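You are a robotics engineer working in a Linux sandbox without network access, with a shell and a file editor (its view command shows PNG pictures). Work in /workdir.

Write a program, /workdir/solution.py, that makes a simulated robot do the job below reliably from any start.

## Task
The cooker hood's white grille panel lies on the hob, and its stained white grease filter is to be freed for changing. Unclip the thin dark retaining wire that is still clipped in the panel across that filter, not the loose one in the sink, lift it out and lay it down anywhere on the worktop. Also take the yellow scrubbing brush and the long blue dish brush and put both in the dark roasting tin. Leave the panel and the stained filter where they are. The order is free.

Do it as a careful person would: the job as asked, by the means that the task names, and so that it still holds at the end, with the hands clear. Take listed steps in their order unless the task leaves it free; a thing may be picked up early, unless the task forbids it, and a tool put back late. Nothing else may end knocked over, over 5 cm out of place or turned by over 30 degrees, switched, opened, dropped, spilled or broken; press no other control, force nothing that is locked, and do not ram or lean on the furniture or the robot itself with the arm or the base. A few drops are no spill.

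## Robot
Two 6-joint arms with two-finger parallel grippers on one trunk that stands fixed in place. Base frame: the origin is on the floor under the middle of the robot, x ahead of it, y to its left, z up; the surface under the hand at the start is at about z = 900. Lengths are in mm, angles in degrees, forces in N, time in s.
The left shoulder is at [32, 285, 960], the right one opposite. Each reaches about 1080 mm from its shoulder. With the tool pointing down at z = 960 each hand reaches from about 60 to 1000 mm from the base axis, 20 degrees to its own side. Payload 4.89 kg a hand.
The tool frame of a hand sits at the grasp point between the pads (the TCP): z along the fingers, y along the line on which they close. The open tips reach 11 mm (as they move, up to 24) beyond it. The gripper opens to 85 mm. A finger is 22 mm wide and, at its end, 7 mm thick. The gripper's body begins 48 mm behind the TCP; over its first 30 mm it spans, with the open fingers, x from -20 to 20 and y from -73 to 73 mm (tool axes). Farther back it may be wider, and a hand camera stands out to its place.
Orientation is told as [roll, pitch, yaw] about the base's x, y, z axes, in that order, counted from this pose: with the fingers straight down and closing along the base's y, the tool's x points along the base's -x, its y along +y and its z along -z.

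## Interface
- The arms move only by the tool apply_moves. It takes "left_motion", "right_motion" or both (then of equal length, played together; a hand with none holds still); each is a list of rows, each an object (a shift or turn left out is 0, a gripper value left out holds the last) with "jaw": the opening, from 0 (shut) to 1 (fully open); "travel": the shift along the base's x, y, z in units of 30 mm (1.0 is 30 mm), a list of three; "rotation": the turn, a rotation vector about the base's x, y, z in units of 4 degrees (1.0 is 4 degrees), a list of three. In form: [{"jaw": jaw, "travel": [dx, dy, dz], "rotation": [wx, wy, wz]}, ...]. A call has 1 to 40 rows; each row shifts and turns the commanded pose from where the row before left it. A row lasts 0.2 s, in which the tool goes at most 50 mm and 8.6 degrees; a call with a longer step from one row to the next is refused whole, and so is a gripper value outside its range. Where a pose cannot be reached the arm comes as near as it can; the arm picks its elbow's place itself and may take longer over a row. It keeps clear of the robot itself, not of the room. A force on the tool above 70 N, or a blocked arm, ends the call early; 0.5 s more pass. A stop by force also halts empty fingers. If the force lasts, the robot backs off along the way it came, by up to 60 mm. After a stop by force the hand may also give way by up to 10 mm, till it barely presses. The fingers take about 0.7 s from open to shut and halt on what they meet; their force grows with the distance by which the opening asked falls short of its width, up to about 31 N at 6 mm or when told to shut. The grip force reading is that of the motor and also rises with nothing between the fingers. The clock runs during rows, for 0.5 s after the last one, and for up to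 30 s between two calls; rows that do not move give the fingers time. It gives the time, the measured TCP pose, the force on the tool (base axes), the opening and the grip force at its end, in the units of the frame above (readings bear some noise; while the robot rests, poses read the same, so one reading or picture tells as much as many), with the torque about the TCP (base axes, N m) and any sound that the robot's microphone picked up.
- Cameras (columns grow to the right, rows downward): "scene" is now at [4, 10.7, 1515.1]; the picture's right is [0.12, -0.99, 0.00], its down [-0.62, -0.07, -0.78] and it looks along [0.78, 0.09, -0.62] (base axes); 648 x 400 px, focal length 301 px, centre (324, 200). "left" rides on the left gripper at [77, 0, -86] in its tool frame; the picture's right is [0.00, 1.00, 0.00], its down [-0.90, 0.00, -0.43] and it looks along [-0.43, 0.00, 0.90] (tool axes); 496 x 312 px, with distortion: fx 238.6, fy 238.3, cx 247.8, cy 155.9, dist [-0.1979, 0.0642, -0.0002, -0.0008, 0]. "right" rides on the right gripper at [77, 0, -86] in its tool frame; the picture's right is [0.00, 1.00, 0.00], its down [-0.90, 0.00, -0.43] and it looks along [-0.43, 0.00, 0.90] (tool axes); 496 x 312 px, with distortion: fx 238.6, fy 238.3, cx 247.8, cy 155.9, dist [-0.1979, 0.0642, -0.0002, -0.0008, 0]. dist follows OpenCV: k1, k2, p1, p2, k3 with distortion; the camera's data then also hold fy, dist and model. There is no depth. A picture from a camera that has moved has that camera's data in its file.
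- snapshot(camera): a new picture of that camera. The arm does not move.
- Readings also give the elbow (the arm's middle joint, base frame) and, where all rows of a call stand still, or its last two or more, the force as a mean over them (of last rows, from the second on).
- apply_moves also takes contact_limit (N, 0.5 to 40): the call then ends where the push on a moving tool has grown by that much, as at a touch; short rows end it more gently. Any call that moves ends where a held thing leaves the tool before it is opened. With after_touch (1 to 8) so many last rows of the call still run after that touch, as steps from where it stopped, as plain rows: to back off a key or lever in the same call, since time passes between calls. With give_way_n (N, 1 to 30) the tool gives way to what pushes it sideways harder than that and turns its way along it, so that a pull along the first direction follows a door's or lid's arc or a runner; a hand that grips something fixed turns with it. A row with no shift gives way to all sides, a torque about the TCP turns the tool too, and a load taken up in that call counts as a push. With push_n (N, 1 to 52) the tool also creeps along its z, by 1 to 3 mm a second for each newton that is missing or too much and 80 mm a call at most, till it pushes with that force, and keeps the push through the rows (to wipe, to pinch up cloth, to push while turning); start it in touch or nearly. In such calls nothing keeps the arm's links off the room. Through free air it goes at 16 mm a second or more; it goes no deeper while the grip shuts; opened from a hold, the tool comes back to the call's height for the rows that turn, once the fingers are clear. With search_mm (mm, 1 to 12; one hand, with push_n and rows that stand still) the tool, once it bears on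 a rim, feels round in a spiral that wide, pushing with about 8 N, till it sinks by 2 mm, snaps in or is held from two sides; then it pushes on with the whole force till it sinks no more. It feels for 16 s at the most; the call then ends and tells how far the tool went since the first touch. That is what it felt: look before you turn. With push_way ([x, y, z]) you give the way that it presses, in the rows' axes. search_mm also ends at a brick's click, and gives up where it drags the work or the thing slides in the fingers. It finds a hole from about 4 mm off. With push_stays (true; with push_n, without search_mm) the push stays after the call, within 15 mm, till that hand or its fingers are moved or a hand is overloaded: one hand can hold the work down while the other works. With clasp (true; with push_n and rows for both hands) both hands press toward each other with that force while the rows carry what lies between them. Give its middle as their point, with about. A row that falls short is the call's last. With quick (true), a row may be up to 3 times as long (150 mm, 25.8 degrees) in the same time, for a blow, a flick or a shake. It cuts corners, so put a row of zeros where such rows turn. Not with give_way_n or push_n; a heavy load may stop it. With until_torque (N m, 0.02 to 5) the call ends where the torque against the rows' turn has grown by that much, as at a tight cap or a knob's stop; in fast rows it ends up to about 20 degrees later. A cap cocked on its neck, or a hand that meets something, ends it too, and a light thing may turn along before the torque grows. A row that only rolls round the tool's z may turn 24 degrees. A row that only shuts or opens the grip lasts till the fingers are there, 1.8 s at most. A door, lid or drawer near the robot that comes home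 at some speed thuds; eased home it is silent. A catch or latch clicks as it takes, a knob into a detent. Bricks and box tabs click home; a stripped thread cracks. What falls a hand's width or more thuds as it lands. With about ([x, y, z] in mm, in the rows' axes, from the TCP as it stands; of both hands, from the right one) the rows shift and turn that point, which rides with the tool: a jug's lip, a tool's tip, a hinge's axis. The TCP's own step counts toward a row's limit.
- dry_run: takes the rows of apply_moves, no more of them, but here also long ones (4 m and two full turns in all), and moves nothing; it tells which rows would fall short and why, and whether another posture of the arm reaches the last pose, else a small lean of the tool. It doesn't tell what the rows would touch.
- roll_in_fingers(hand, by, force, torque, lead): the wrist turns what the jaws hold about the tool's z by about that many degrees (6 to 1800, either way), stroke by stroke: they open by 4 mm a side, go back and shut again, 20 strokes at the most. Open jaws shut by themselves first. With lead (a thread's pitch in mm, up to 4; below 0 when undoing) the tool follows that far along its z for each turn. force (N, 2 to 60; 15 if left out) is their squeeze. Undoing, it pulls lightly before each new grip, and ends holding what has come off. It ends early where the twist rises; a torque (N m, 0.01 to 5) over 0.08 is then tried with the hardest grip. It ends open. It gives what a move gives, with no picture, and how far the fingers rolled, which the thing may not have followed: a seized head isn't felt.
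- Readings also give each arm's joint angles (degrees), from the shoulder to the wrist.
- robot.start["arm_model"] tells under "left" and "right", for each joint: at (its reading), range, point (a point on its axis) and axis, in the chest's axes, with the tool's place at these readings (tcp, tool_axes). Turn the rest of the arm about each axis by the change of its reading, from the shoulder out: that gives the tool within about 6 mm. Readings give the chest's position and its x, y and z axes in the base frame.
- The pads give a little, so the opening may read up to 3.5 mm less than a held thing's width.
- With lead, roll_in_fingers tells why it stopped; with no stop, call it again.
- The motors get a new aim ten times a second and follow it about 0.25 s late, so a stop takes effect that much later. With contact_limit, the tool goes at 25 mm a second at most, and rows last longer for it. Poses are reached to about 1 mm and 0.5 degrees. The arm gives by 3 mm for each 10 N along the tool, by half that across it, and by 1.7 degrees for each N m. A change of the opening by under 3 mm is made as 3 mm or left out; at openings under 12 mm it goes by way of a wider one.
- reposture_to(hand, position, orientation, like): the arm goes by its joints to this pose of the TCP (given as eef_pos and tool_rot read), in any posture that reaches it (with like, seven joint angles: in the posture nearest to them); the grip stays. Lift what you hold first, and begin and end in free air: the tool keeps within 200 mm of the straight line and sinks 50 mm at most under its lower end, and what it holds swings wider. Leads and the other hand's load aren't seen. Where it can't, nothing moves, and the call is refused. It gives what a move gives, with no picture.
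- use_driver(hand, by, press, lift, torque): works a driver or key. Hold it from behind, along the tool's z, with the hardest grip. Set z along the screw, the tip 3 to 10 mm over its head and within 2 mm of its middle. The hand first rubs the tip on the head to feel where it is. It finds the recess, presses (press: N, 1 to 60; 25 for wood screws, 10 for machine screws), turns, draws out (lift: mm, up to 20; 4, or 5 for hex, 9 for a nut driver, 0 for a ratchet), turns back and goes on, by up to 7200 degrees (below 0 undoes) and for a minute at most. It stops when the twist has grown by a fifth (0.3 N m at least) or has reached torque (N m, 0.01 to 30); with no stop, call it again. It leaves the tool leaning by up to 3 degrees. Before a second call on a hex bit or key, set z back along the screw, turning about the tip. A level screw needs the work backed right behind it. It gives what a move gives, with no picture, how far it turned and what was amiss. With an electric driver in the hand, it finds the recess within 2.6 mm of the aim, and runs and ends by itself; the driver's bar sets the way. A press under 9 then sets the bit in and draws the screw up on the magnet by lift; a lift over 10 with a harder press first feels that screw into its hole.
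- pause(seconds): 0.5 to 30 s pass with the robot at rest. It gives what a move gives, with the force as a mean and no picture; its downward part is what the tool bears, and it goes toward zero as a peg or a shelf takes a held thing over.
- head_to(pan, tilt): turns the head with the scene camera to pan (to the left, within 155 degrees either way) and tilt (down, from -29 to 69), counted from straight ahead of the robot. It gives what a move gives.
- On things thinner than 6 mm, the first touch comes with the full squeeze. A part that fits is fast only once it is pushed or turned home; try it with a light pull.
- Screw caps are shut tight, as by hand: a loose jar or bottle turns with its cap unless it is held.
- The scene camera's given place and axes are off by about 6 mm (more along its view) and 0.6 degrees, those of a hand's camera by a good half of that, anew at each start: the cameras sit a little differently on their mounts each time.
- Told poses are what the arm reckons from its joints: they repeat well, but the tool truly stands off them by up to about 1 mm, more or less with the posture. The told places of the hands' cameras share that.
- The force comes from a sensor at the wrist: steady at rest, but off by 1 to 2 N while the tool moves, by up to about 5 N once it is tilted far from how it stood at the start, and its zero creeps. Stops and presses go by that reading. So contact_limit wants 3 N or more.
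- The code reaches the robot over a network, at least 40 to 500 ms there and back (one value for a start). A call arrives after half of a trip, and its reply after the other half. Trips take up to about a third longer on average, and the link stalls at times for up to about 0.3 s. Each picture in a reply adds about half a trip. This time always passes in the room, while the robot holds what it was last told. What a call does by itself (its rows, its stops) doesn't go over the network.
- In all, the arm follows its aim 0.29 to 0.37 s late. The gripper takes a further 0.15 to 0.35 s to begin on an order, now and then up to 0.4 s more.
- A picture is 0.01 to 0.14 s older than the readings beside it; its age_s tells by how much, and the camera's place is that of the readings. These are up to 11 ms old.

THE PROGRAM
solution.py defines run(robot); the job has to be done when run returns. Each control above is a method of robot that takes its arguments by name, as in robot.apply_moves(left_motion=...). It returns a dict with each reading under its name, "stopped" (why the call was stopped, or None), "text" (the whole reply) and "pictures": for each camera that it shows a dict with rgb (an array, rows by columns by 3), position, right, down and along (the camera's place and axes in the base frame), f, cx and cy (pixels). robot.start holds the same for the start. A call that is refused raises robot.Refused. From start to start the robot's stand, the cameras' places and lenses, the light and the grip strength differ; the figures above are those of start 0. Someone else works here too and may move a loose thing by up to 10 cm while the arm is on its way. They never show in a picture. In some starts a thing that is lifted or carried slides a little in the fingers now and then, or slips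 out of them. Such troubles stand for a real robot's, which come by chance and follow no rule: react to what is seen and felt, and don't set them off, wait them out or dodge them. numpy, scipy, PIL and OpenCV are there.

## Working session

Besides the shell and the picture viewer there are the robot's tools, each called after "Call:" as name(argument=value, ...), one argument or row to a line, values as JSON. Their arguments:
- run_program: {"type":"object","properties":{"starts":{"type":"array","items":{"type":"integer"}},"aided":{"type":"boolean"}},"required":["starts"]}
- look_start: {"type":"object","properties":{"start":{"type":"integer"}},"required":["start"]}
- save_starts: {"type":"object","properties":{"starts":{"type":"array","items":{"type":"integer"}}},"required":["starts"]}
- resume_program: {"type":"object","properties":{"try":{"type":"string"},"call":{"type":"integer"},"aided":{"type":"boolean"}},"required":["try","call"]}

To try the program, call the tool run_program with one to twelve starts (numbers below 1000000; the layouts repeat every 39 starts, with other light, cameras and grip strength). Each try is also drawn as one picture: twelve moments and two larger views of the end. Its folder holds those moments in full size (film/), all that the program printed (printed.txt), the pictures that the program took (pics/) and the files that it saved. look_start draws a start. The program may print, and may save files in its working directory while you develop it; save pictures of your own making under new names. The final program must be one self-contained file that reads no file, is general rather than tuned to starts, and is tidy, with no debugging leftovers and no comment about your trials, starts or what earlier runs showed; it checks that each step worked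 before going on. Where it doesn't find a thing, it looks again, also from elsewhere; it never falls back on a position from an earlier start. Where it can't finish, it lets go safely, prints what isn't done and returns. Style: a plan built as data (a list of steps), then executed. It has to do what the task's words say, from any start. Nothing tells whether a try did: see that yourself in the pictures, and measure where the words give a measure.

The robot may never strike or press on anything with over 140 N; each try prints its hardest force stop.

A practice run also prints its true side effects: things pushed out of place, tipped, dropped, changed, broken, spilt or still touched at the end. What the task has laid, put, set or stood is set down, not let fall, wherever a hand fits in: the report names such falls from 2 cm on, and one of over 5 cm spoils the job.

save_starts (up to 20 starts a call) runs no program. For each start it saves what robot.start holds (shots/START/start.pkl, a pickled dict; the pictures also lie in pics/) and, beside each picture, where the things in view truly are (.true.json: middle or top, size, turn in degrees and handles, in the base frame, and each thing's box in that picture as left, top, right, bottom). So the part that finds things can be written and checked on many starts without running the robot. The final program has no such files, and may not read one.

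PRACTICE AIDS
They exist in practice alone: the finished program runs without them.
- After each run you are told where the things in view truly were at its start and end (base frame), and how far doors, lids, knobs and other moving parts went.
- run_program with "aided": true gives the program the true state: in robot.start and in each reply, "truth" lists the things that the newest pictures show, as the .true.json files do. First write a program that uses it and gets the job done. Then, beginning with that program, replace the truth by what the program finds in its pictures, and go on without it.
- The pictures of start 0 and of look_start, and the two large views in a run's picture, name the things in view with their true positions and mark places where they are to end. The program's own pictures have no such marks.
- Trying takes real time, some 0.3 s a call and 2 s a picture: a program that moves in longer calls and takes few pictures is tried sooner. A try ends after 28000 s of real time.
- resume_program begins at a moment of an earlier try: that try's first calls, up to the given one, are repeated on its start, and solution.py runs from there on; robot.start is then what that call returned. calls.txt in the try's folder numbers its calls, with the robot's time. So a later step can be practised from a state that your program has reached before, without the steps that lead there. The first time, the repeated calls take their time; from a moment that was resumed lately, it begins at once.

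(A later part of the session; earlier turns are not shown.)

```bash
cd /workdir && ls && md5sum solution.py final_v1.py && cat mk_final.sh && ls src && wc -l src/*
```

```text
aid1.py
base.py
cam.py
cases.py
crop.py
dbg.py
dev.py
e1.py
ed.py
feat.py
final_v1.py
final_v2.py
hull.py
hull2.py
lg.sh
mk.sh
mk_final.sh
mk_test.py
mont.py
picn.py
pics
runs
scen.py
sg.sh
shape.py
sheet.py
shots
sm.sh
solution.py
src
src_v1
src_v2
src_v3
src_v4
src_v5
src_v6
start0
t_all.py
t_br.py
t_cal.py
t_cal2.py
t_col.py
t_com_tail.py
t_deep.py
t_f.py
t_far.py
t_far2.py
t_fit.py
t_flt.py
t_in.py
t_lift.py
t_mask.py
t_one.py
t_pl.py
t_press.py
t_reach.py
t_rough.py
t_sag.py
t_sag_tail.py
t_sp.py
t_tin.py
t_tin2.py
t_w.py
t_w2.py
t_w3.py
t_w4.py
t_wt.py
t_y.py
t_z.py
tab.py
tab.txt
v
3f55b408e276120533c05f92edb31a95  solution.py
3f55b408e276120533c05f92edb31a95  final_v1.py
#!/bin/bash
cd /workdir && cat src/[a-y]_*.py | grep -vE "^\s+(note|trace)\(" > solution.py && python3 -c "import ast;ast.parse(open('solution.py').read())" && wc -l solution.py && awk 'length>120{print FILENAME": "FNR": "length}' solution.py; python3 -m pyflakes solution.py 2>&1 | head
a_geo.py
b_brush.py
c_wire.py
d_arm.py
e_plan.py
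f_job.py
z_debug.py
  257 src/a_geo.py
  202 src/b_brush.py
  119 src/c_wire.py
  212 src/d_arm.py
  245 src/e_plan.py
  404 src/f_job.py
   35 src/z_debug.py
 1474 total
```

```bash
cd /workdir && grep -n "def fit_swing" -B25 -A60 src/*.py | cut -c1-170
```

```text
src/b_brush.py-167-        return np.inf if strayed else fit.cost * (1.15 - 0.15 * pose.axes[2, 2]), pose
src/b_brush.py-168-
src/b_brush.py-169-    guesses = [guess] if guess else []
src/b_brush.py-170-    if not guesses:
src/b_brush.py-171-        view = outlines[0].view
src/b_brush.py-172-        points = view.on_level(view.pixels(view.camera.place + 100 * outlines[0].rays)[0], near[2])
src/b_brush.py-173-        lengthwise = heading_of(np.linalg.svd(points - points.mean(axis=0))[2][0])
src/b_brush.py-174-        for heading in (lengthwise, lengthwise + 180):
src/b_brush.py-175-            for roll in (0, 90, -90, 180):
src/b_brush.py-176-                axes = turn(UP, heading) @ turn([1, 0, 0], roll)
src/b_brush.py-177-                guesses.append(Pose(points.mean(axis=0) - axes @ middle, axes))
src/b_brush.py-178-    rough = sorted((settle(pose, 8, 12) for pose in guesses), key=lambda result: result[0])
src/b_brush.py-179-    cost, pose = min((settle(pose, 2, 20) for _, pose in rough[:3]), key=lambda result: result[0])
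src/b_brush.py-180-    worst = max(np.minimum(misfit, 10).mean() for misfit in misfits(pose))
src/b_brush.py-181-    note('fit', brush.name, worst, brush.middle(pose), Rotation.from_matrix(pose.axes).as_euler('xyz', degrees=True), brush.foot(pose))
src/b_brush.py-182-    shown = min(view.pixels(pose.outward(brush.body[:, :3]))[1].mean() for view in views[:2])
src/b_brush.py-183-    return pose if cost < np.inf and worst < 1.5 and shown > 0.6 else None
src/b_brush.py-184-
src/b_brush.py-185-
src/b_brush.py-186-def swung(held, swing):
src/b_brush.py-187-    """What becomes of a thing's pose in the tool's frame when it swings between the pads."""
src/b_brush.py-188-    axes = turn([0, 1, 0], swing)
src/b_brush.py-189-    return Pose(axes @ held.place, axes @ held.axes)
src/b_brush.py-190-
src/b_brush.py-191-
src/b_brush.py:192:def fit_swing(brush, view, tool, held, known):
src/b_brush.py-193-    """How far a gripped brush has swung, by the hand's own view: as is known, unless another angle matches
src/b_brush.py-194-    clearly better."""
src/b_brush.py-195-    outline = Outline(brush, view, tool.place[None], 100)
src/b_brush.py-196-    if not outline.seen:
src/b_brush.py-197-        return known
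src/b_brush.py-198-    misfits = {swing: np.minimum(outline.misfit(brush, tool.bearing(swung(held, swing))), 10).mean()
src/b_brush.py-199-               for swing in range(-80, 81, 5)}
src/b_brush.py-200-    best = min(misfits, key=misfits.get)
src/b_brush.py-201-    note('sag', brush.name, known, misfits[known], best, misfits[best])
src/b_brush.py-202-    return best if misfits[best] < misfits[known] - 0.3 else known
```

```bash
cd /workdir && cat src/a_geo.py src/b_brush.py
```

```text
"""Frees the cooker hood's grease filter: both brushes go into the roasting tin, and the
retaining wire is unclipped and laid on the worktop.

Lengths are in mm, angles in degrees, forces in N; places are in the robot's base frame.
"""
from contextlib import suppress
from dataclasses import dataclass
from typing import Callable

import cv2
import numpy as np
from scipy.ndimage import gaussian_filter, map_coordinates, maximum_filter1d
from scipy.optimize import least_squares
from scipy.spatial.distance import cdist
from scipy.spatial.transform import Rotation

WORKTOP = 900.0                     # height of the worktop
HOB_HEIGHT = 50.0                   # what lies on the hob is about so far above the worktop
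FILTER_CORE = np.array([300.0, 480.0])  # so much of the filter surely lies round its seen middle
TIN_RIM = np.array([345.0, 262.0])  # outer length and width of the tin's rim
TIN_FLOOR = np.array([290.0, 200.0])
TIN_HEIGHT = 65.0
WIRE_LENGTH = 378                   # the wire is a U: two legs so long ...
WIRE_SPAN = 180                     # ... and so far apart

UP = np.array([0.0, 0.0, 1.0])
FINGERS_DOWN = np.diag([-1.0, 1.0, -1.0])
CAMERA_IN_TOOL = np.array([77.0, 0.0, -86.0])
FULL_OPENING = 85.0
FINGER_TIP = 24.0                   # nearly shut fingers reach so far beyond the tool's frame
SLIDE = 20.0                        # a brush that swings between the pads may also have slid so far down them
RAKE_STROKE = 80.0                  # a brush that cannot be gripped where it lies is drawn so far
PINCH_OPENING = 15.0
PINCH_DEPTH = 4.2                   # the wire is pinched so far below where shut fingers touch it


class Setback(Exception):
    """A step did not work out; its task is begun again from a fresh look."""


# ---------------------------------------------------------------- geometry

def unit(vector):
    return vector / np.linalg.norm(vector, axis=-1, keepdims=True)


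def turn(axis, angle):
    return Rotation.from_rotvec(np.multiply(axis, angle), degrees=True).as_matrix()


def level(heading):
    """The level direction with this heading."""
    return np.array([np.cos(np.radians(heading)), np.sin(np.radians(heading)), 0.0])


def heading_of(vector):
    return np.degrees(np.arctan2(vector[1], vector[0]))


def angle_between(a, b):
    return np.degrees(np.arccos(np.clip(a @ b, -1, 1)))


def steps(first, last, step):
    return np.arange(first, last + step / 2, step)


@dataclass
class Pose:
    place: np.ndarray
    axes: np.ndarray

    def outward(self, points):
        """From this frame to the base frame."""
        return np.asarray(points) @ self.axes.T + self.place

    def inward(self, points):
        """From the base frame to this frame."""
        return (np.asarray(points) - self.place) @ self.axes

    def shifted(self, by):
        return Pose(self.place + by, self.axes)

    def seen_from(self, frame):
        """This pose in another frame."""
        return Pose(frame.inward(self.place), frame.axes.T @ self.axes)

    def bearing(self, held):
        """The pose of a thing whose pose in this frame is held."""
        return Pose(self.outward(held.place), self.axes @ held.axes)

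    def carried(self, start, end):
        """Where this frame gets to if it rides along from pose start to pose end."""
        return end.bearing(self.seen_from(start))


# ---------------------------------------------------------------- pictures

class View:
    """One picture with the camera that took it."""

    def __init__(self, picture, opening=None):
        self.camera = Pose(np.array(picture["position"], float),
                           np.column_stack([picture[k] for k in ("right", "down", "along")]))
        self.focal = np.array([picture["f"], picture.get("fy", picture["f"])], float)
        self.centre = np.array([picture["cx"], picture["cy"]], float)
        self.distortion = np.array(picture.get("dist", np.zeros(5)), float)
        rgb = np.asarray(picture["rgb"], np.float32)
        self.light = np.log(rgb.mean(axis=2) + 8)
        self.fine = blur(self.light, 0.6)
        self.colour = np.log(blur(rgb, 0.7) + 8)
        coolness = np.percentile(np.diff(self.colour), 80, axis=(0, 1)) - 0.03
        self.colour += np.array([coolness[0], 0, -coolness[1]], np.float32)
        self.glaring = rgb[..., 0] > 245
        rows, columns = np.indices(self.light.shape)
        self.covered = np.zeros(self.light.shape, bool)
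        if opening is not None:
            aside = np.abs(columns - self.centre[0]) - 0.85 * opening
            down = rows - 168 - 12 * (opening / FULL_OPENING) ** 2
            self.covered = (down > 0) & (aside > -10) & (aside < 25 + 1.4 * down) | (rows > 280)

    def pixels(self, points):
        """Pixel places of points, and which of them the picture shows."""
        local = self.camera.inward(points)
        flat = np.clip(local[..., :2] / np.maximum(local[..., 2:], 1.0), -3, 3)
        square = (flat ** 2).sum(axis=-1, keepdims=True)
        k1, k2, _, _, k3 = self.distortion
        at = flat * (1 + square * (k1 + square * (k2 + square * k3))) * self.focal + self.centre
        inside = np.clip(at, 0, np.array(self.light.shape[::-1]) - 1)
        shown = (local[..., 2] > 1) & (inside == at).all(axis=-1)
        return inside, shown & ~self.covered[inside[..., 1].astype(int), inside[..., 0].astype(int)]

    def sample(self, image, points):
        """Values of an image at the places of points, and which of them are shown."""
        at, shown = self.pixels(points)
        return map_coordinates(image, [at[..., 1], at[..., 0]], order=1), shown

    def rays(self, pixels):
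        matrix = np.array([[self.focal[0], 0, self.centre[0]], [0, self.focal[1], self.centre[1]], [0, 0, 1]])
        flat = cv2.undistortPoints(np.reshape(pixels, (-1, 1, 2)).astype(float), matrix, self.distortion)[:, 0]
        return unit(np.column_stack([flat, np.ones(len(flat))]) @ self.camera.axes.T)

    def on_level(self, pixels, height):
        rays = self.rays(pixels)
        return self.camera.place + rays * (height - self.camera.place[2]) / np.minimum(rays[:, 2:], -1e-3)


def level_grid(xs, ys, height):
    x, y = np.meshgrid(xs, ys, indexing="ij")
    return np.dstack([x, y, np.full(x.shape, height)])


def blur(image, sigma):
    return cv2.GaussianBlur(np.asarray(image, np.float32), (0, 0), sigma)


def peak(score):
    return np.unravel_index(np.argmax(score), score.shape)


def is_yellow(view):
    """The yellowish patches of a view that are in good part deep yellow. In a glare, red reads too low."""
    red, green, blue = np.moveaxis(view.colour, 2, 0)
    red = np.where(view.glaring, np.maximum(red, green + 0.08), red)
    pale = (2 * green - red - blue > 0.33) & (red > green - 0.02) & (red < green + 0.5) & (red > np.log(55))
    count, parts = cv2.connectedComponents(pale.astype(np.uint8))
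    deep = np.bincount(parts[pale & (green - blue > 0.65) & (red > green + 0.07)], minlength=count)
    return (deep > 0.15 * np.bincount(parts.ravel()))[parts]


def is_blue(view):
    red, green, blue = np.moveaxis(view.colour, 2, 0)
    return (blue - green > 0.17) & (green - red < 1.1 * (blue - green)) & (blue > np.log(50))


# ---------------------------------------------------------------- the filter, the tin and free worktop

def find_filter(view):
    """The middle of the stained filter: the largest bright, warm-coloured patch at hob height."""
    grid = level_grid(steps(400, 1150, 5), steps(-700, 700, 5), WORKTOP + HOB_HEIGHT)
    warmth, shown = view.sample(view.colour[..., 0] - view.colour[..., 2], grid)
    light, _ = view.sample(view.light, grid)
    stain = np.clip(warmth - np.median(warmth[shown]), 0, 0.25) * (light > np.median(light[shown]) + 0.1) * shown
    score = cv2.blur(stain, (100, 70), borderType=cv2.BORDER_CONSTANT)
    if score.max() < 0.06:
        return None
    return grid[score > 0.9 * score.max()].mean(axis=0)


def ground_height(points, filter_middle):
    """The least height at which anything can lie at these places: on the filter, or else on the worktop."""
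    inside = (FILTER_CORE / 2 - np.abs(points - filter_middle)[..., :2]).min(axis=-1)
    return WORKTOP + HOB_HEIGHT * np.clip(inside / 15, 0, 1)


def tin_outline():
    """Places along the rim's outer edge in the tin's frame, each with the heading of its normal."""
    x, y = TIN_RIM / 2
    quarter = [(x, 25, 0), (x, 75, 0), (x - 11, y - 11, 45), (x - 11, y - 11, 45),
               (120, y, 90), (72, y, 90), (24, y, 90)]
    return [(np.array([a * px, b * py]), a * b * normal)
            for px, py, normal in quarter for a in (1, -1) for b in (1, -1)]


def straight_edges(light, heading):
    """How clearly each place of a picture lies on a straight edge that faces this heading (0 to 1)."""
    across, along, _ = np.moveaxis(level_grid(steps(-12, 12, 1), steps(-12, 12, 1), 0) @ turn(UP, heading), 2, 0)
    kernel = across * np.exp(-across ** 2 / 2.5 - along ** 2 / 40)
    return np.tanh(np.abs(cv2.filter2D(light, -1, kernel / kernel.clip(0).sum())) / 0.25)


def find_tin(view, near=None, reach=140.0):
    """The tin's pose (origin in the middle of its foot, x along its length): a rounded rectangle of
    edges at rim height round a dark, plain inside."""
    cell, pad = 3.0, 76
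    low, high = ((380, -550), (950, 650)) if near is None else (near[:2] - reach, near[:2] + reach)
    grid = level_grid(*[steps(a - pad * cell, b + pad * cell, cell) for a, b in zip(low, high)], WORKTOP + TIN_HEIGHT)
    light, shown = view.sample(view.light, grid)
    brushes = cv2.dilate((is_yellow(view) | is_blue(view)).astype(np.float32), np.ones((7, 7)))
    shown &= view.sample(brushes, grid)[0] < 0.5
    shown = cv2.erode(shown.astype(np.uint8), np.ones((5, 5))) > 0
    edges = {heading: blur(straight_edges(light, heading), 0.8) * shown for heading in range(0, 180, 3)}
    busy = blur(np.max(list(edges.values()), axis=0), 8)
    dark = np.clip(np.median(light[shown]) - blur(light, 3), -0.3, 0.3) * shown
    inside = 0.45 * dark - 0.4 * busy
    filling = level_grid(steps(-100, 100, 50), steps(-80, 80, 53), 0)[..., :2].reshape(-1, 2)
    unmoved = 0 if near is None else 0.05 * (np.linalg.norm((grid - near)[pad:-pad, pad:-pad, :2], axis=2) < 12)
    best = (-np.inf,)
    for heading in edges:
        def mean_at(layers):
            corners = [np.round(turn(UP, heading)[:2, :2] @ point / cell).astype(int) + pad for point, _ in layers]
            return sum(layer[i:i - 2 * pad, j:j - 2 * pad] for (i, j), (_, layer) in zip(corners, layers)) / len(layers)
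        score = mean_at([(point, edges[(heading + normal) % 180]) for point, normal in tin_outline()]) \
            + mean_at([(point, inside) for point in filling]) + unmoved
        if score.max() > best[0]:
            i, j = peak(score)
            best = (score.max(), grid[pad + i, pad + j] * [1, 1, 0] + WORKTOP * UP, turn(UP, heading))
    note('tin score', best[0], best[1])
    return Pose(*best[1:]) if best[0] > 0.45 else None


def bare_worktop(view, tin):
    """A grid on the worktop, and for each of its points how far it lies inside the plain surface round the tin."""
    cell = 4.0
    grid = level_grid(steps(250, 1000, cell), steps(-600, 1050, cell), WORKTOP)
    light, shown = view.sample(view.light, grid)
    tint, _ = view.sample(view.colour @ np.array([-1, 2, -1], np.float32), grid)
    change = np.hypot(*np.gradient(blur(cv2.medianBlur(light, 3), 2))) + np.hypot(*np.gradient(blur(tint, 2.5)))
    plain = (shown & (change < 0.03)).astype(np.uint8)
    plain = cv2.morphologyEx(plain, cv2.MORPH_CLOSE, np.ones((2, 2)))
    plain = cv2.morphologyEx(plain, cv2.MORPH_OPEN, cv2.getStructuringElement(cv2.MORPH_ELLIPSE, (19, 19)))
    count, parts = cv2.connectedComponents(plain)
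    beyond = np.abs(tin.inward(grid)[..., :2]) - TIN_RIM / 2
    beside = (beyond[..., 0] > 50) & (beyond[..., 0] < 130) & (beyond[..., 1] < -50)
    votes = np.bincount(parts[beside], minlength=count)
    bare = (votes > 0.12 * beside.sum())[parts] & (parts > 0)
    return grid, cell * cv2.distanceTransform(np.pad(bare.astype(np.uint8), 1), cv2.DIST_L2, 5)[1:-1, 1:-1]


# ---------------------------------------------------------------- the brushes

def placed(balls, pose):
    """Balls (x, y, z, radius) brought from a frame to the base frame."""
    return np.column_stack([pose.outward(balls[:, :3]), balls[:, 3]])


def beads(knots, lanes=(-1, 1), gap=8.0):
    """Balls strung along knots (x, half width, z, radius), in lanes side by side."""
    knots = np.array(knots, float)
    way = np.r_[0, np.cumsum(np.linalg.norm(np.diff(knots[:, :3], axis=0), axis=1))]
    at = np.linspace(0, way[-1], int(way[-1] / gap) + 2)
    string = np.column_stack([np.interp(at, way, column) for column in knots.T])
    return np.vstack([string * [1, lane, 1, 1] for lane in lanes])


def ring(x, z, radius, ball):
    return np.array([[*(radius * level(a) + [x, 0, z]), ball] for a in steps(0, 330, 30)])


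@dataclass(frozen=True)
class Grip:
    """A way to hold a brush, in its own frame."""
    at: tuple           # the point that is to lie between the pads
    across: tuple       # the line on which the fingers close
    width: float        # of what they close on
    skew: float         # how far they may be turned from that line
    cost: float = 0.0


@dataclass(frozen=True, eq=False)
class Brush:
    """A brush's shape as balls. Its frame: x along it, z up from what its bristles stand on."""
    name: str
    colour: Callable
    body: np.ndarray
    bristles: np.ndarray
    grips: tuple
    lane: float         # its preferred place across the tin, away from the robot

    def balls(self, pose):
        return placed(np.vstack([self.body, self.bristles]), pose)

    def foot(self, pose):
        balls = self.balls(pose)
        return (balls[:, 2] - balls[:, 3]).min()

    def middle(self, pose):
        return pose.outward(self.body[:, :3].mean(axis=0))


DISH_BRUSH = Brush(
    "dish brush", is_blue,
    np.vstack([ring(-99, 25, 15.5, 6),
               beads([(-95, 5, 30, 5), (-64, 3.5, 32, 5), (-34, 2.5, 30, 5.5), (6, 4, 23, 5.5), (46, 7, 15, 6),
                      (81, 6, 11, 6.5), (118, 3, 8, 7)])]),
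    ring(-99, 9, 16, 9),
    (Grip((-18, 0, 27), (0, 1, 0), 18, 90), Grip((2, 0, 23), (0, 1, 0), 19, 90, 8),
     Grip((-40, 0, 30), (0, 1, 0), 17, 90, 8), Grip((30, 0, 18), (0, 1, 0), 24, 90, 25),
     Grip((-62, 0, 32), (0, 1, 0), 18, 90, 25)),
    52.0)

SCRUBBING_BRUSH = Brush(
    "scrubbing brush", is_yellow,
    np.vstack([beads([(-77, 14, 27, 6), (-72, 18, 27, 6), (-30, 21, 27, 6), (10, 24, 27, 6), (35, 25, 27, 6),
                      (55, 19, 27, 6), (74, 0, 27, 6)], (-1, 0, 1)),
               beads([(-67, 3, 35, 6), (-67, 4, 60, 6.5), (-52, 5.5, 74, 7), (32, 5.5, 74, 7), (46, 4, 60, 6.5),
                      (46, 3, 35, 6)])]),
    beads([(-68, 14, 10, 10), (35, 20, 10, 10), (66, 0, 10, 10)], gap=15),
    (Grip((-8, 0, 74), (0, 1, 0), 26, 28), Grip((-30, 0, 74), (0, 1, 0), 26, 28, 15),
     Grip((14, 0, 74), (0, 1, 0), 26, 28, 15), Grip((-8, 0, 74), (0, 0, 1), 16, 35, 10),
     Grip((-8, 12, 17), (0, 0, 1), 34, 35, 20), Grip((-8, -12, 17), (0, 0, 1), 34, 35, 20)),
    -45.0)

BRUSHES = (DISH_BRUSH, SCRUBBING_BRUSH)


def spot_brush(brush, view, around, reach):
    """Roughly where a brush lies: the densest patch of its colour within reach of some given places."""
    grid = level_grid(steps(300, 1200, 5), steps(-750, 900, 5), WORKTOP + HOB_HEIGHT + 25)
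    patch, shown = view.sample(brush.colour(view).astype(np.float32), grid)
    shown &= np.min([np.linalg.norm((grid - place)[..., :2], axis=2) for place in around], axis=0) < reach
    density = blur(patch * shown, 10)
    if density.max() < 0.04:
        return None
    close = np.linalg.norm(grid - grid[peak(density)], axis=2) < 170
    return np.average(grid[close], axis=0, weights=(patch * shown)[close])


class Outline:
    """What one picture shows of a brush that comes within reach of some given places."""

    def __init__(self, brush, view, places, reach):
        self.view = view
        patch = cv2.morphologyEx(brush.colour(view).astype(np.uint8), cv2.MORPH_CLOSE, np.ones((3, 3)))
        parts = []
        for part in cv2.findContours(patch, cv2.RETR_EXTERNAL, cv2.CHAIN_APPROX_NONE)[0]:
            miss = np.linalg.norm(np.cross(view.rays(part)[:, None], places - view.camera.place), axis=2).min(axis=1)
            if cv2.contourArea(part) > 25 and miss.min() < reach and np.median(miss) < reach + 60:
                parts.append(part)
        border = np.vstack(parts + [np.zeros((0, 1, 2), int)])[:, 0]
        self.seen = len(border) > 50
        if not self.seen:
            return
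        self.rays = view.rays(border[np.linspace(0, len(border) - 1, 90).astype(int)])
        own = cv2.drawContours(np.zeros_like(patch), parts, -1, 1, -1)
        room = cv2.morphologyEx(own | is_yellow(view) | is_blue(view) | view.covered, cv2.MORPH_CLOSE, np.ones((5, 5)))
        self.in_room = cv2.distanceTransform(room, cv2.DIST_L2, 5) - cv2.distanceTransform(1 - room, cv2.DIST_L2, 5)
        self.in_own = cv2.distanceTransform(own, cv2.DIST_L2, 5)
        roughness = np.sqrt(blur((view.fine - blur(view.fine, 2)) ** 2, 2))
        self.plain = blur(np.clip(2 - roughness / 0.03, 0, 1) * (1 - room), 1.5)

    def depth(self, image, points):
        """How deep (mm) points lie in a patch, and which of them are shown."""
        depth, shown = self.view.sample(image, points)
        return depth * np.linalg.norm(points - self.view.camera.place, axis=1) / self.view.focal[0], shown

    def misses(self, rays, balls):
        """By how much each ray misses the nearest ball."""
        offsets = balls[:, :3] - self.view.camera.place
        return (np.sqrt(np.abs((offsets ** 2).sum(axis=1) - (rays @ offsets.T) ** 2)) - balls[:, 3]).min(axis=1)

    def misfit(self, brush, pose):
        """How far the outline sticks out of the body, and the body out of the outline. Bristles that face the
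        camera excuse what they hide; they must lie neither in the outline nor where the picture is plain."""
        body, bristles = placed(brush.body, pose), placed(brush.bristles, pose)
        sight = unit(body[:, :3] - self.view.camera.place)
        in_front = np.clip(0.3 + 3 * sight.mean(axis=0) @ pose.axes[:, 2], 0, 1)
        hidden = in_front * np.clip(1 - self.misses(sight, bristles) / 6, 0, 1)
        depth, shown = self.depth(self.in_room, body[:, :3])
        outside = (body[:, 3] - depth) * shown * (1 - hidden)
        depth, shown = self.depth(self.in_own, bristles[:, :3])
        amiss = (in_front * depth + 8 * self.view.sample(self.plain, bristles[:, :3])[0]) * shown
        return np.maximum(np.r_[self.misses(self.rays, body), outside, amiss], 0)


def fit_brush(brush, views, filter_middle, near, guess=None):
    """The pose in which a brush best matches its outlines in the views, or None if none matches."""
    places, reach = (guess.outward(brush.body[::4, :3]), 25) if guess else (near[None], 130)
    outlines = [Outline(brush, view, places, reach) for view in views]
    if not all(outline.seen for outline in outlines):
        return None
    middle = brush.body[:, :3].mean(axis=0)

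    def moved(pose, change):
        axes = turn(change[3:], 0.5) @ pose.axes
        return Pose(brush.middle(pose) + change[:3] - axes @ middle, axes)

    def misfits(pose):
        return [outline.misfit(brush, pose) for outline in outlines]

    def residuals(pose, change):
        pose = moved(pose, change)
        balls = brush.balls(pose)
        undersides = balls[:, 2] - balls[:, 3]
        sunk = (ground_height(balls[:, :3], filter_middle) - undersides).max() - 1
        afloat = undersides.min() - WORKTOP - TIN_HEIGHT - 5
        return np.concatenate(misfits(pose) + [np.full(20, max(sunk, afloat, 0) / 2), 0.03 * change])

    def settle(pose, scale, rounds):
        fit = least_squares(lambda x: residuals(pose, x - 100), np.full(6, 100.0),
                            loss="cauchy", f_scale=scale, diff_step=1e-3, max_nfev=rounds)
        pose = moved(pose, fit.x - 100)
        strayed = np.linalg.norm(brush.middle(pose) - near) > 170
        return np.inf if strayed else fit.cost * (1.15 - 0.15 * pose.axes[2, 2]), pose

    guesses = [guess] if guess else []
    if not guesses:
        view = outlines[0].view
        points = view.on_level(view.pixels(view.camera.place + 100 * outlines[0].rays)[0], near[2])
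        lengthwise = heading_of(np.linalg.svd(points - points.mean(axis=0))[2][0])
        for heading in (lengthwise, lengthwise + 180):
            for roll in (0, 90, -90, 180):
                axes = turn(UP, heading) @ turn([1, 0, 0], roll)
                guesses.append(Pose(points.mean(axis=0) - axes @ middle, axes))
    rough = sorted((settle(pose, 8, 12) for pose in guesses), key=lambda result: result[0])
    cost, pose = min((settle(pose, 2, 20) for _, pose in rough[:3]), key=lambda result: result[0])
    worst = max(np.minimum(misfit, 10).mean() for misfit in misfits(pose))
    note('fit', brush.name, worst, brush.middle(pose), Rotation.from_matrix(pose.axes).as_euler('xyz', degrees=True), brush.foot(pose))
    shown = min(view.pixels(pose.outward(brush.body[:, :3]))[1].mean() for view in views[:2])
    return pose if cost < np.inf and worst < 1.5 and shown > 0.6 else None


def swung(held, swing):
    """What becomes of a thing's pose in the tool's frame when it swings between the pads."""
    axes = turn([0, 1, 0], swing)
    return Pose(axes @ held.place, axes @ held.axes)


def fit_swing(brush, view, tool, held, known):
    """How far a gripped brush has swung, by the hand's own view: as is known, unless another angle matches
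    clearly better."""
    outline = Outline(brush, view, tool.place[None], 100)
    if not outline.seen:
        return known
    misfits = {swing: np.minimum(outline.misfit(brush, tool.bearing(swung(held, swing))), 10).mean()
               for swing in range(-80, 81, 5)}
    best = min(misfits, key=misfits.get)
    note('sag', brush.name, known, misfits[known], best, misfits[best])
    return best if misfits[best] < misfits[known] - 0.3 else known
```

```bash
cd /workdir && cat src/c_wire.py src/d_arm.py
```

```text
# ---------------------------------------------------------------- the wire

def thin_line(view, points, direction):
    """How much (0 to 1) a line through the points stands out from both its sides, and which are shown.
    The wire looks darker than what it lies on, but may glint where that is dark itself."""
    sight = points - view.camera.place
    width = 1.2 + 1.8 * np.linalg.norm(sight, axis=-1, keepdims=True) / view.focal[0]
    aside = width * unit(np.cross(direction, sight))
    middle, shown = view.sample(view.fine, points)
    sides = [view.sample(view.fine, points + way * aside)[0] for way in (1, -1)]
    darker, lighter = np.minimum(*sides) - middle, middle - np.maximum(*sides)
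    glints = (np.maximum(*sides) < np.log(115)) & (lighter > darker)
    return np.clip(np.where(glints, lighter, darker) / 0.3, -0.5, 1) * shown, shown


def line_score(views, starts, ends, count=40):
    """How well straight lines between starts and ends match a thin line in all the views."""
    starts, ends = np.broadcast_arrays(starts, ends)
    direction = (ends - starts)[..., None, :]
    points = starts[..., None, :] + np.linspace(0, 1, count)[:, None] * direction
    found = [thin_line(view, points, direction) for view in views]
    return np.mean([line.sum(axis=-1) / np.maximum(shown.sum(axis=-1), count / 2) for line, shown in found], axis=0)


def line_candidates(view, near, reach=300, count=8):
    """The ends of the clearest 200 mm stretches of thin dark line in a view, laid at the height of near."""
    cell = 1.5
    span = steps(-reach, reach, cell)
    light, shown = view.sample(view.fine, level_grid(span, span, 0) + near)
    flat = np.where(shown, light, np.nan).astype(np.float32)
    found = []
    for heading in range(180):
        middle = (len(span) - 1) / 2
        turned = cv2.warpAffine(flat, cv2.getRotationMatrix2D((middle, middle), -heading, 1), flat.shape,
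                                borderValue=np.nan)
        dark = np.minimum(np.roll(turned, 3, axis=1), np.roll(turned, -3, axis=1)) - turned
        score = cv2.blur(np.nan_to_num(np.clip(dark / 0.3, -0.5, 1)), (1, int(200 / cell)))
        for _ in range(3):
            i, j = peak(score)
            found.append((score[i, j], near + turn(UP, heading) @ [span[i], span[j], 0], level(heading)))
            score[:, max(j - 6, 0):j + 7] = -1
    lines = []
    for _, place, direction in sorted(found, key=lambda line: -line[0]):
        if all(np.linalg.norm(np.cross(place - other, along)) > 15 or abs(direction @ along) < 0.95
               for other, along in lines):
            lines.append((place, direction))
    return [np.array([place - 100 * direction, place + 100 * direction]) for place, direction in lines[:count]]


def lift_line(views, ends, reach):
    """Of the lines in space that the first view shows as this one, with ends up to reach higher or lower,
    the one that the other views show too."""
    eye = views[0].camera.place
    rises = steps(-reach, reach, 1.5)[:, None]
    first, last = [end + (end - eye) * rises / (end[2] - eye[2]) for end in ends]
    score = line_score(views[1:], first[:, None], last[None], 24) - np.abs(rises - rises.T) / 400
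    i, j = peak(score)
    return np.array([first[i], last[j]])


def trim_line(views, ends, reach, step):
    """A line with its ends moved sideways to where it matches the views best, and its score."""
    shifts = steps(-reach, reach, step)[:, None] * unit(np.cross(UP, ends[1] - ends[0]))
    score = blur(line_score(views, (ends[0] + shifts)[:, None], (ends[1] + shifts)[None]), 0.5 / step)
    i, j = peak(score)
    return np.array([ends[0] + shifts[i], ends[1] + shifts[j]]), score[i, j]


def fit_line(views, ends, aside, up):
    """A line with its ends moved so far sideways and up or down as suits the views best, and its score."""
    ends, _ = trim_line(views[:1], ends, aside, 0.5)
    return trim_line(views, lift_line(views, ends, up), 2, 0.5)


def other_leg(views, ends):
    """The line beside a stretch of one leg that is most like the wire's other leg."""
    along = unit(ends[1] - ends[0])
    across = unit(np.cross(UP, along))
    rolls = np.radians(np.r_[steps(-40, 40, 0.3), steps(140, 220, 0.3)])[:, None]
    ways = np.cos(rolls) * across + np.sin(rolls) * np.cross(along, across)
    spans = (WIRE_SPAN + steps(-4, 4, 1))[:, None, None] * ways
    return ends + spans[peak(line_score(views, ends[0] + spans, ends[1] + spans, 24))]


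def whole_legs(views, stretches, clear):
    """Stretches of both legs drawn out to where the legs end and the bar between them lies."""
    way = steps(-380, 380, 1)[:, None]
    lines = [ends.mean(axis=0) + way * unit(ends[1] - ends[0]) for ends in stretches]
    found = [thin_line(view, line, line[1] - line[0]) for line in lines for view in views]
    evidence = sum(contrast - 0.4 * clear * shown for contrast, shown in found) / len(views)
    bar = maximum_filter1d(line_score(views, *lines, 24), 7)
    half = WIRE_LENGTH // 2
    bar = np.maximum(np.roll(bar, half), np.roll(bar, -half))
    evidence = np.convolve(evidence, np.ones(WIRE_LENGTH), "same") + 2 * WIRE_SPAN * np.maximum(bar - 0.2, 0)
    middle = half + np.argmax(evidence[half:-half])
    return [line[[middle - half, middle + half - 1]] for line in lines]


def find_wire(views, near):
    """How clearly the views show the wire, and its pose: the origin in its middle, x along its legs, y from leg
    to leg."""
    best = (0.0, None)
    for ends in line_candidates(views[0], np.r_[near[:2], WORKTOP + HOB_HEIGHT]):
        ends, clear = fit_line(views, ends, 1, 58)
        if clear <= 0.5 * best[0]:
            continue
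        stretches = [ends, trim_line(views, other_leg(views, ends), 3, 0.5)[0]]
        legs, scores = zip(*[fit_line(views, leg, 5, 9) for leg in whole_legs(views, stretches, clear)])
        bar = max(trim_line(views, np.array(corners), 5, 1)[1] for corners in zip(*legs))
        score = min(scores) + 0.4 * bar
        if score > best[0]:
            along = unit(np.diff(legs, axis=1).sum(axis=(0, 1)))
            normal = unit(np.cross(along, (legs[1] - legs[0]).mean(axis=0)))
            axes = np.column_stack([along, np.cross(normal, along), normal])
            best = (score, Pose(np.mean(legs, axis=(0, 1)), axes))
    note('wire', best[0], best[1] and best[1].place, best[1] and Rotation.from_matrix(best[1].axes).as_euler('xyz', degrees=True))
    return best


# ---------------------------------------------------------------- the arms

def tool_axes(twist, lean=0.0, towards=0.0):
    """Fingers down, turned about the vertical by twist, their tips then leant towards a heading."""
    return turn(level(towards - 90), lean) @ turn(UP, twist) @ FINGERS_DOWN


def lean_and_twist(axes):
    """A tool's orientation as a level rotation vector and the twist that comes before it."""
    hinge = np.cross(-UP, axes[:, 2])
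    lean = hinge / max(np.linalg.norm(hinge), 1e-9) * angle_between(-UP, axes[:, 2])
    return lean, heading_of(turn(lean, -1) @ -axes[:, 0])


def between(start, end, share):
    """A pose on the way from start to end, on which the wrist never turns through its back."""
    (lean0, twist0), (lean1, twist1) = lean_and_twist(start.axes), lean_and_twist(end.axes)
    axes = turn(lean0 + share * (lean1 - lean0), 1) @ tool_axes(twist0 + share * (twist1 - twist0))
    return Pose(start.place + share * (end.place - start.place), axes)


def gripper_balls(opening):
    """The gripper and its camera as balls (x, y, z, radius) in the tool's frame."""
    half = opening / 2
    side = [(x, half + 4, z, 4) for x in (-7, 0, 7) for z in (20, 12, 4, -4)]
    side += [(0, half + 10, -16, 11), (0, half + 17, -32, 16), (0, 0.4 * half + 36, -58, 21)]
    middle = [(0, 0, -70, 24), (0, 0, -100, 42), (45, 0, -108, 22), (80, 0, -104, 30)]
    return np.vstack([side, np.array(side) * [1, -1, 1, 1], middle])


def gap(balls, others):
    """The least distance between two sets of balls."""
    return (cdist(balls[:, :3], others[:, :3]) - balls[:, 3:] - others[:, 3]).min()


CAMERA_SHIFTS = np.stack(np.meshgrid(*[steps(-11, 11, 1)] * 3, indexing="ij"), axis=-1)


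def finger_match(view, tool):
    """How well the outline of the open fingers matches a view, for each shift of the camera on its mount."""
    half = FULL_OPENING / 2
    edge = [((-11, half, z), (0, -0.8, 0)) for z in np.linspace(-16, 7, 6)]
    edge += [((x, half, 11), (0, -0.8, 0)) for x in np.linspace(-8, 8, 6)]
    edge += [((11, half + y, 11), (0, 0, 1.1)) for y in np.linspace(1.5, 5, 4)]
    points, normals = np.vstack([edge, np.array(edge) * [1, -1, 1]]).swapaxes(0, 1)
    beside, within = [view.sample(view.fine, tool.outward(points + side * normals - CAMERA_SHIFTS[..., None, :]))[0]
                      for side in (1, -1)]
    return gaussian_filter(np.clip(beside - within, -1, 1).mean(axis=-1), 0.7)


class Arm:
    """One arm with its gripper and camera."""

    RESTS = {"left": (290.0, 470.0, 1320.0), "right": (330.0, -340.0, 1320.0)}

    def __init__(self, robot, side):
        self.robot, self.side = robot, side
        self.base = np.add(robot.start["chest position"], robot.start["arm_model"][side]["point"][0])
        self.finger_matches = 0.0
        self.camera_shift = np.zeros(3)
        self.holding = False
        self.read(robot.start)

    def read(self, reply):
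        axes = Rotation.from_euler("xyz", reply[self.side + "_tool_rot"], degrees=True).as_matrix()
        self.pose = Pose(np.array(reply[self.side + "_eef_pos"], float), axes @ FINGERS_DOWN)
        self.opening = reply[self.side + "_opening"]
        self.squeeze = reply[self.side + "_finger_force"]
        self.borne = reply[self.side + "_ft_force"][2]

    def outward(self, place):
        """The heading from the arm's base to a place."""
        return heading_of(place - self.base)

    def slack(self, pose):
        """How much farther the arm could stretch at this pose; below 0 it is out of reach."""
        wrist = pose.place - 242 * pose.axes[:, 2] - self.base
        out = np.sqrt(max(wrist[0] ** 2 + wrist[1] ** 2 - 134 ** 2, 1))
        plane = heading_of(wrist) + np.sign(self.base[1]) * np.degrees(np.arctan2(134, out))
        twist = lean_and_twist(pose.axes)[1]
        if abs(twist - plane) > 160 or abs(twist) > 135:
            return -np.inf
        link = 100 * unit(np.cross(pose.axes[:, 2], level(plane + 90)))
        return 817 - np.hypot(out - link @ level(plane), wrist[2] - link[2])

    def within_reach(self, pose):
        """The pose, leant outward as far as it takes to reach it."""
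        for lean in steps(0, 30, 2):
            leant = Pose(pose.place, turn(level(self.outward(pose.place) - 90), lean) @ pose.axes)
            if self.slack(leant) > 10:
                return leant
        return pose

    def rows(self, start, end, step):
        spin = np.degrees(Rotation.from_matrix(end.axes @ start.axes.T).magnitude())
        spin = max(spin, abs(lean_and_twist(end.axes)[1] - lean_and_twist(start.axes)[1]))
        count = int(max(np.linalg.norm(end.place - start.place) / step, spin / min(7.0, step / 4))) + 1
        poses = [between(start, end, k / count) for k in range(count + 1)]
        return [{"travel": ((b.place - a.place) / 30).tolist(),
                 "rotation": (Rotation.from_matrix(b.axes @ a.axes.T).as_rotvec(degrees=True) / 4).tolist()}
                for a, b in zip(poses, poses[1:])]

    def send(self, rows, **options):
        """Plays rows; tells whether a touch ended them."""
        for first in range(0, len(rows), 40):
            reply = self.robot.apply_moves(**{self.side + "_motion": rows[first:first + 40]}, **options)
            self.read(reply)
            trace(self, reply, options)
            if self.holding and (self.opening < 1.0 or "left the tool" in (reply["stopped"] or "")):
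                raise Setback("it slipped out of the fingers")
            if reply["stopped"]:
                if "as much as was asked" in reply["stopped"]:
                    return True
                raise Setback(reply["stopped"])
        return False

    def move(self, *poses, step=40.0, opening=None, feel=None):
        """Goes through the poses, step mm a row (one figure, or one for each pose). With feel (N) it stops
        at a touch, and tells whether it did."""
        legs = zip((self.pose,) + poses, poses, np.broadcast_to(step, len(poses)))
        rows = [row for leg in legs for row in self.rows(*leg)]
        if opening is not None:
            rows[0]["jaw"] = opening / FULL_OPENING
        touched = self.send(rows, **({"contact_limit": feel} if feel else {}))
        if not touched and np.linalg.norm(self.pose.place - poses[-1].place) > 10:
            raise Setback(f"the {self.side} arm could not get there")
        return touched

    def settle(self, pose):
        """Goes the last few millimetres to a pose, and corrects till its height is right or it bears on something."""
        for _ in range(4):
            if abs(self.pose.place[2] - pose.place[2]) > 0.35 and self.borne < 5:
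                self.move(pose, step=2)

    def travel(self, pose, opening=None):
        """Goes to a pose with the empty hand, over the top of all that stands on the hob."""
        top = WORKTOP + 190
        way = []
        for share in steps(0, 1, 0.2):
            via = between(self.pose, pose, share)
            way.append(self.within_reach(via.shifted(max(top - via.place[2], 0) * UP)))
        way = [via for via in way if min(np.linalg.norm(via.place - end.place) for end in (self.pose, pose)) > 5]
        self.move(*way, pose, opening=opening)

    def is_at_rest(self):
        return np.linalg.norm(self.pose.place - self.RESTS[self.side]) < 12

    def rest(self):
        if not self.is_at_rest():
            self.travel(Pose(np.array(self.RESTS[self.side]), FINGERS_DOWN))

    def set_opening(self, opening):
        self.send([{"jaw": min(opening / FULL_OPENING, 1.0)}])

    def grip(self):
        self.set_opening(0)
        self.holding = self.opening > 1.0

    def let_go(self):
        """Opens a little and draws back along the fingers."""
        self.holding = False
        self.set_opening(self.opening + 16)
        self.move(self.within_reach(self.pose.shifted(-70 * self.pose.axes[:, 2])), step=18)

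    def make_safe(self):
        """Sets down whatever the hand may still hold, and gets it clear."""
        if self.holding and self.opening > 1.0:
            self.holding = False
            drop = self.pose.place[2] - WORKTOP - 20
            self.move(self.pose.shifted(-drop * UP), step=4, feel=5)
        self.holding = False
        if self.pose.place[2] < WORKTOP + 170:
            self.let_go()

    def viewpoint(self, target, distance, heading=0.0, tilt=12.0):
        """A pose from which the camera sees target, at least so far tilted from straight down towards a
        heading, or towards one nearer to the arm's own if that is out of reach."""
        sight = unit(np.array([-0.25, 0.0, 1.0]))
        for turned in np.linspace(heading, self.outward(target), 5):
            for lean in steps(tilt - 12, 50, 3):
                axes = tool_axes(turned, lean, turned)
                pose = Pose(target - axes @ (distance * sight + CAMERA_IN_TOOL), axes)
                if self.slack(pose) > 25:
                    return pose
        raise Setback(f"the {self.side} hand cannot get a look at it")

    def picture(self):
        """A view from the hand and the tool's pose at it. Open fingers in it show how the camera truly sits."""
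        view = View(self.robot.snapshot(camera=self.side)["pictures"][self.side], self.opening)
        if self.opening > FULL_OPENING - 1.5:
            match = finger_match(view, self.pose)
            if match.max() > 0.2:
                self.finger_matches += match
                self.camera_shift = CAMERA_SHIFTS[self.finger_matches > 0.97 * self.finger_matches.max()].mean(axis=0)
            note('fingers', match.max(), self.camera_shift)
        return view, self.pose

    def trued(self, view, tool):
        view.camera = view.camera.shifted(tool.axes @ self.camera_shift)
        return view

    def look(self):
        return self.trued(*self.picture())

    def look_from(self, poses):
        pictures = []
        for pose in poses:
            self.travel(pose, FULL_OPENING)
            pictures.append(self.picture())
        return [self.trued(*picture) for picture in pictures]
```

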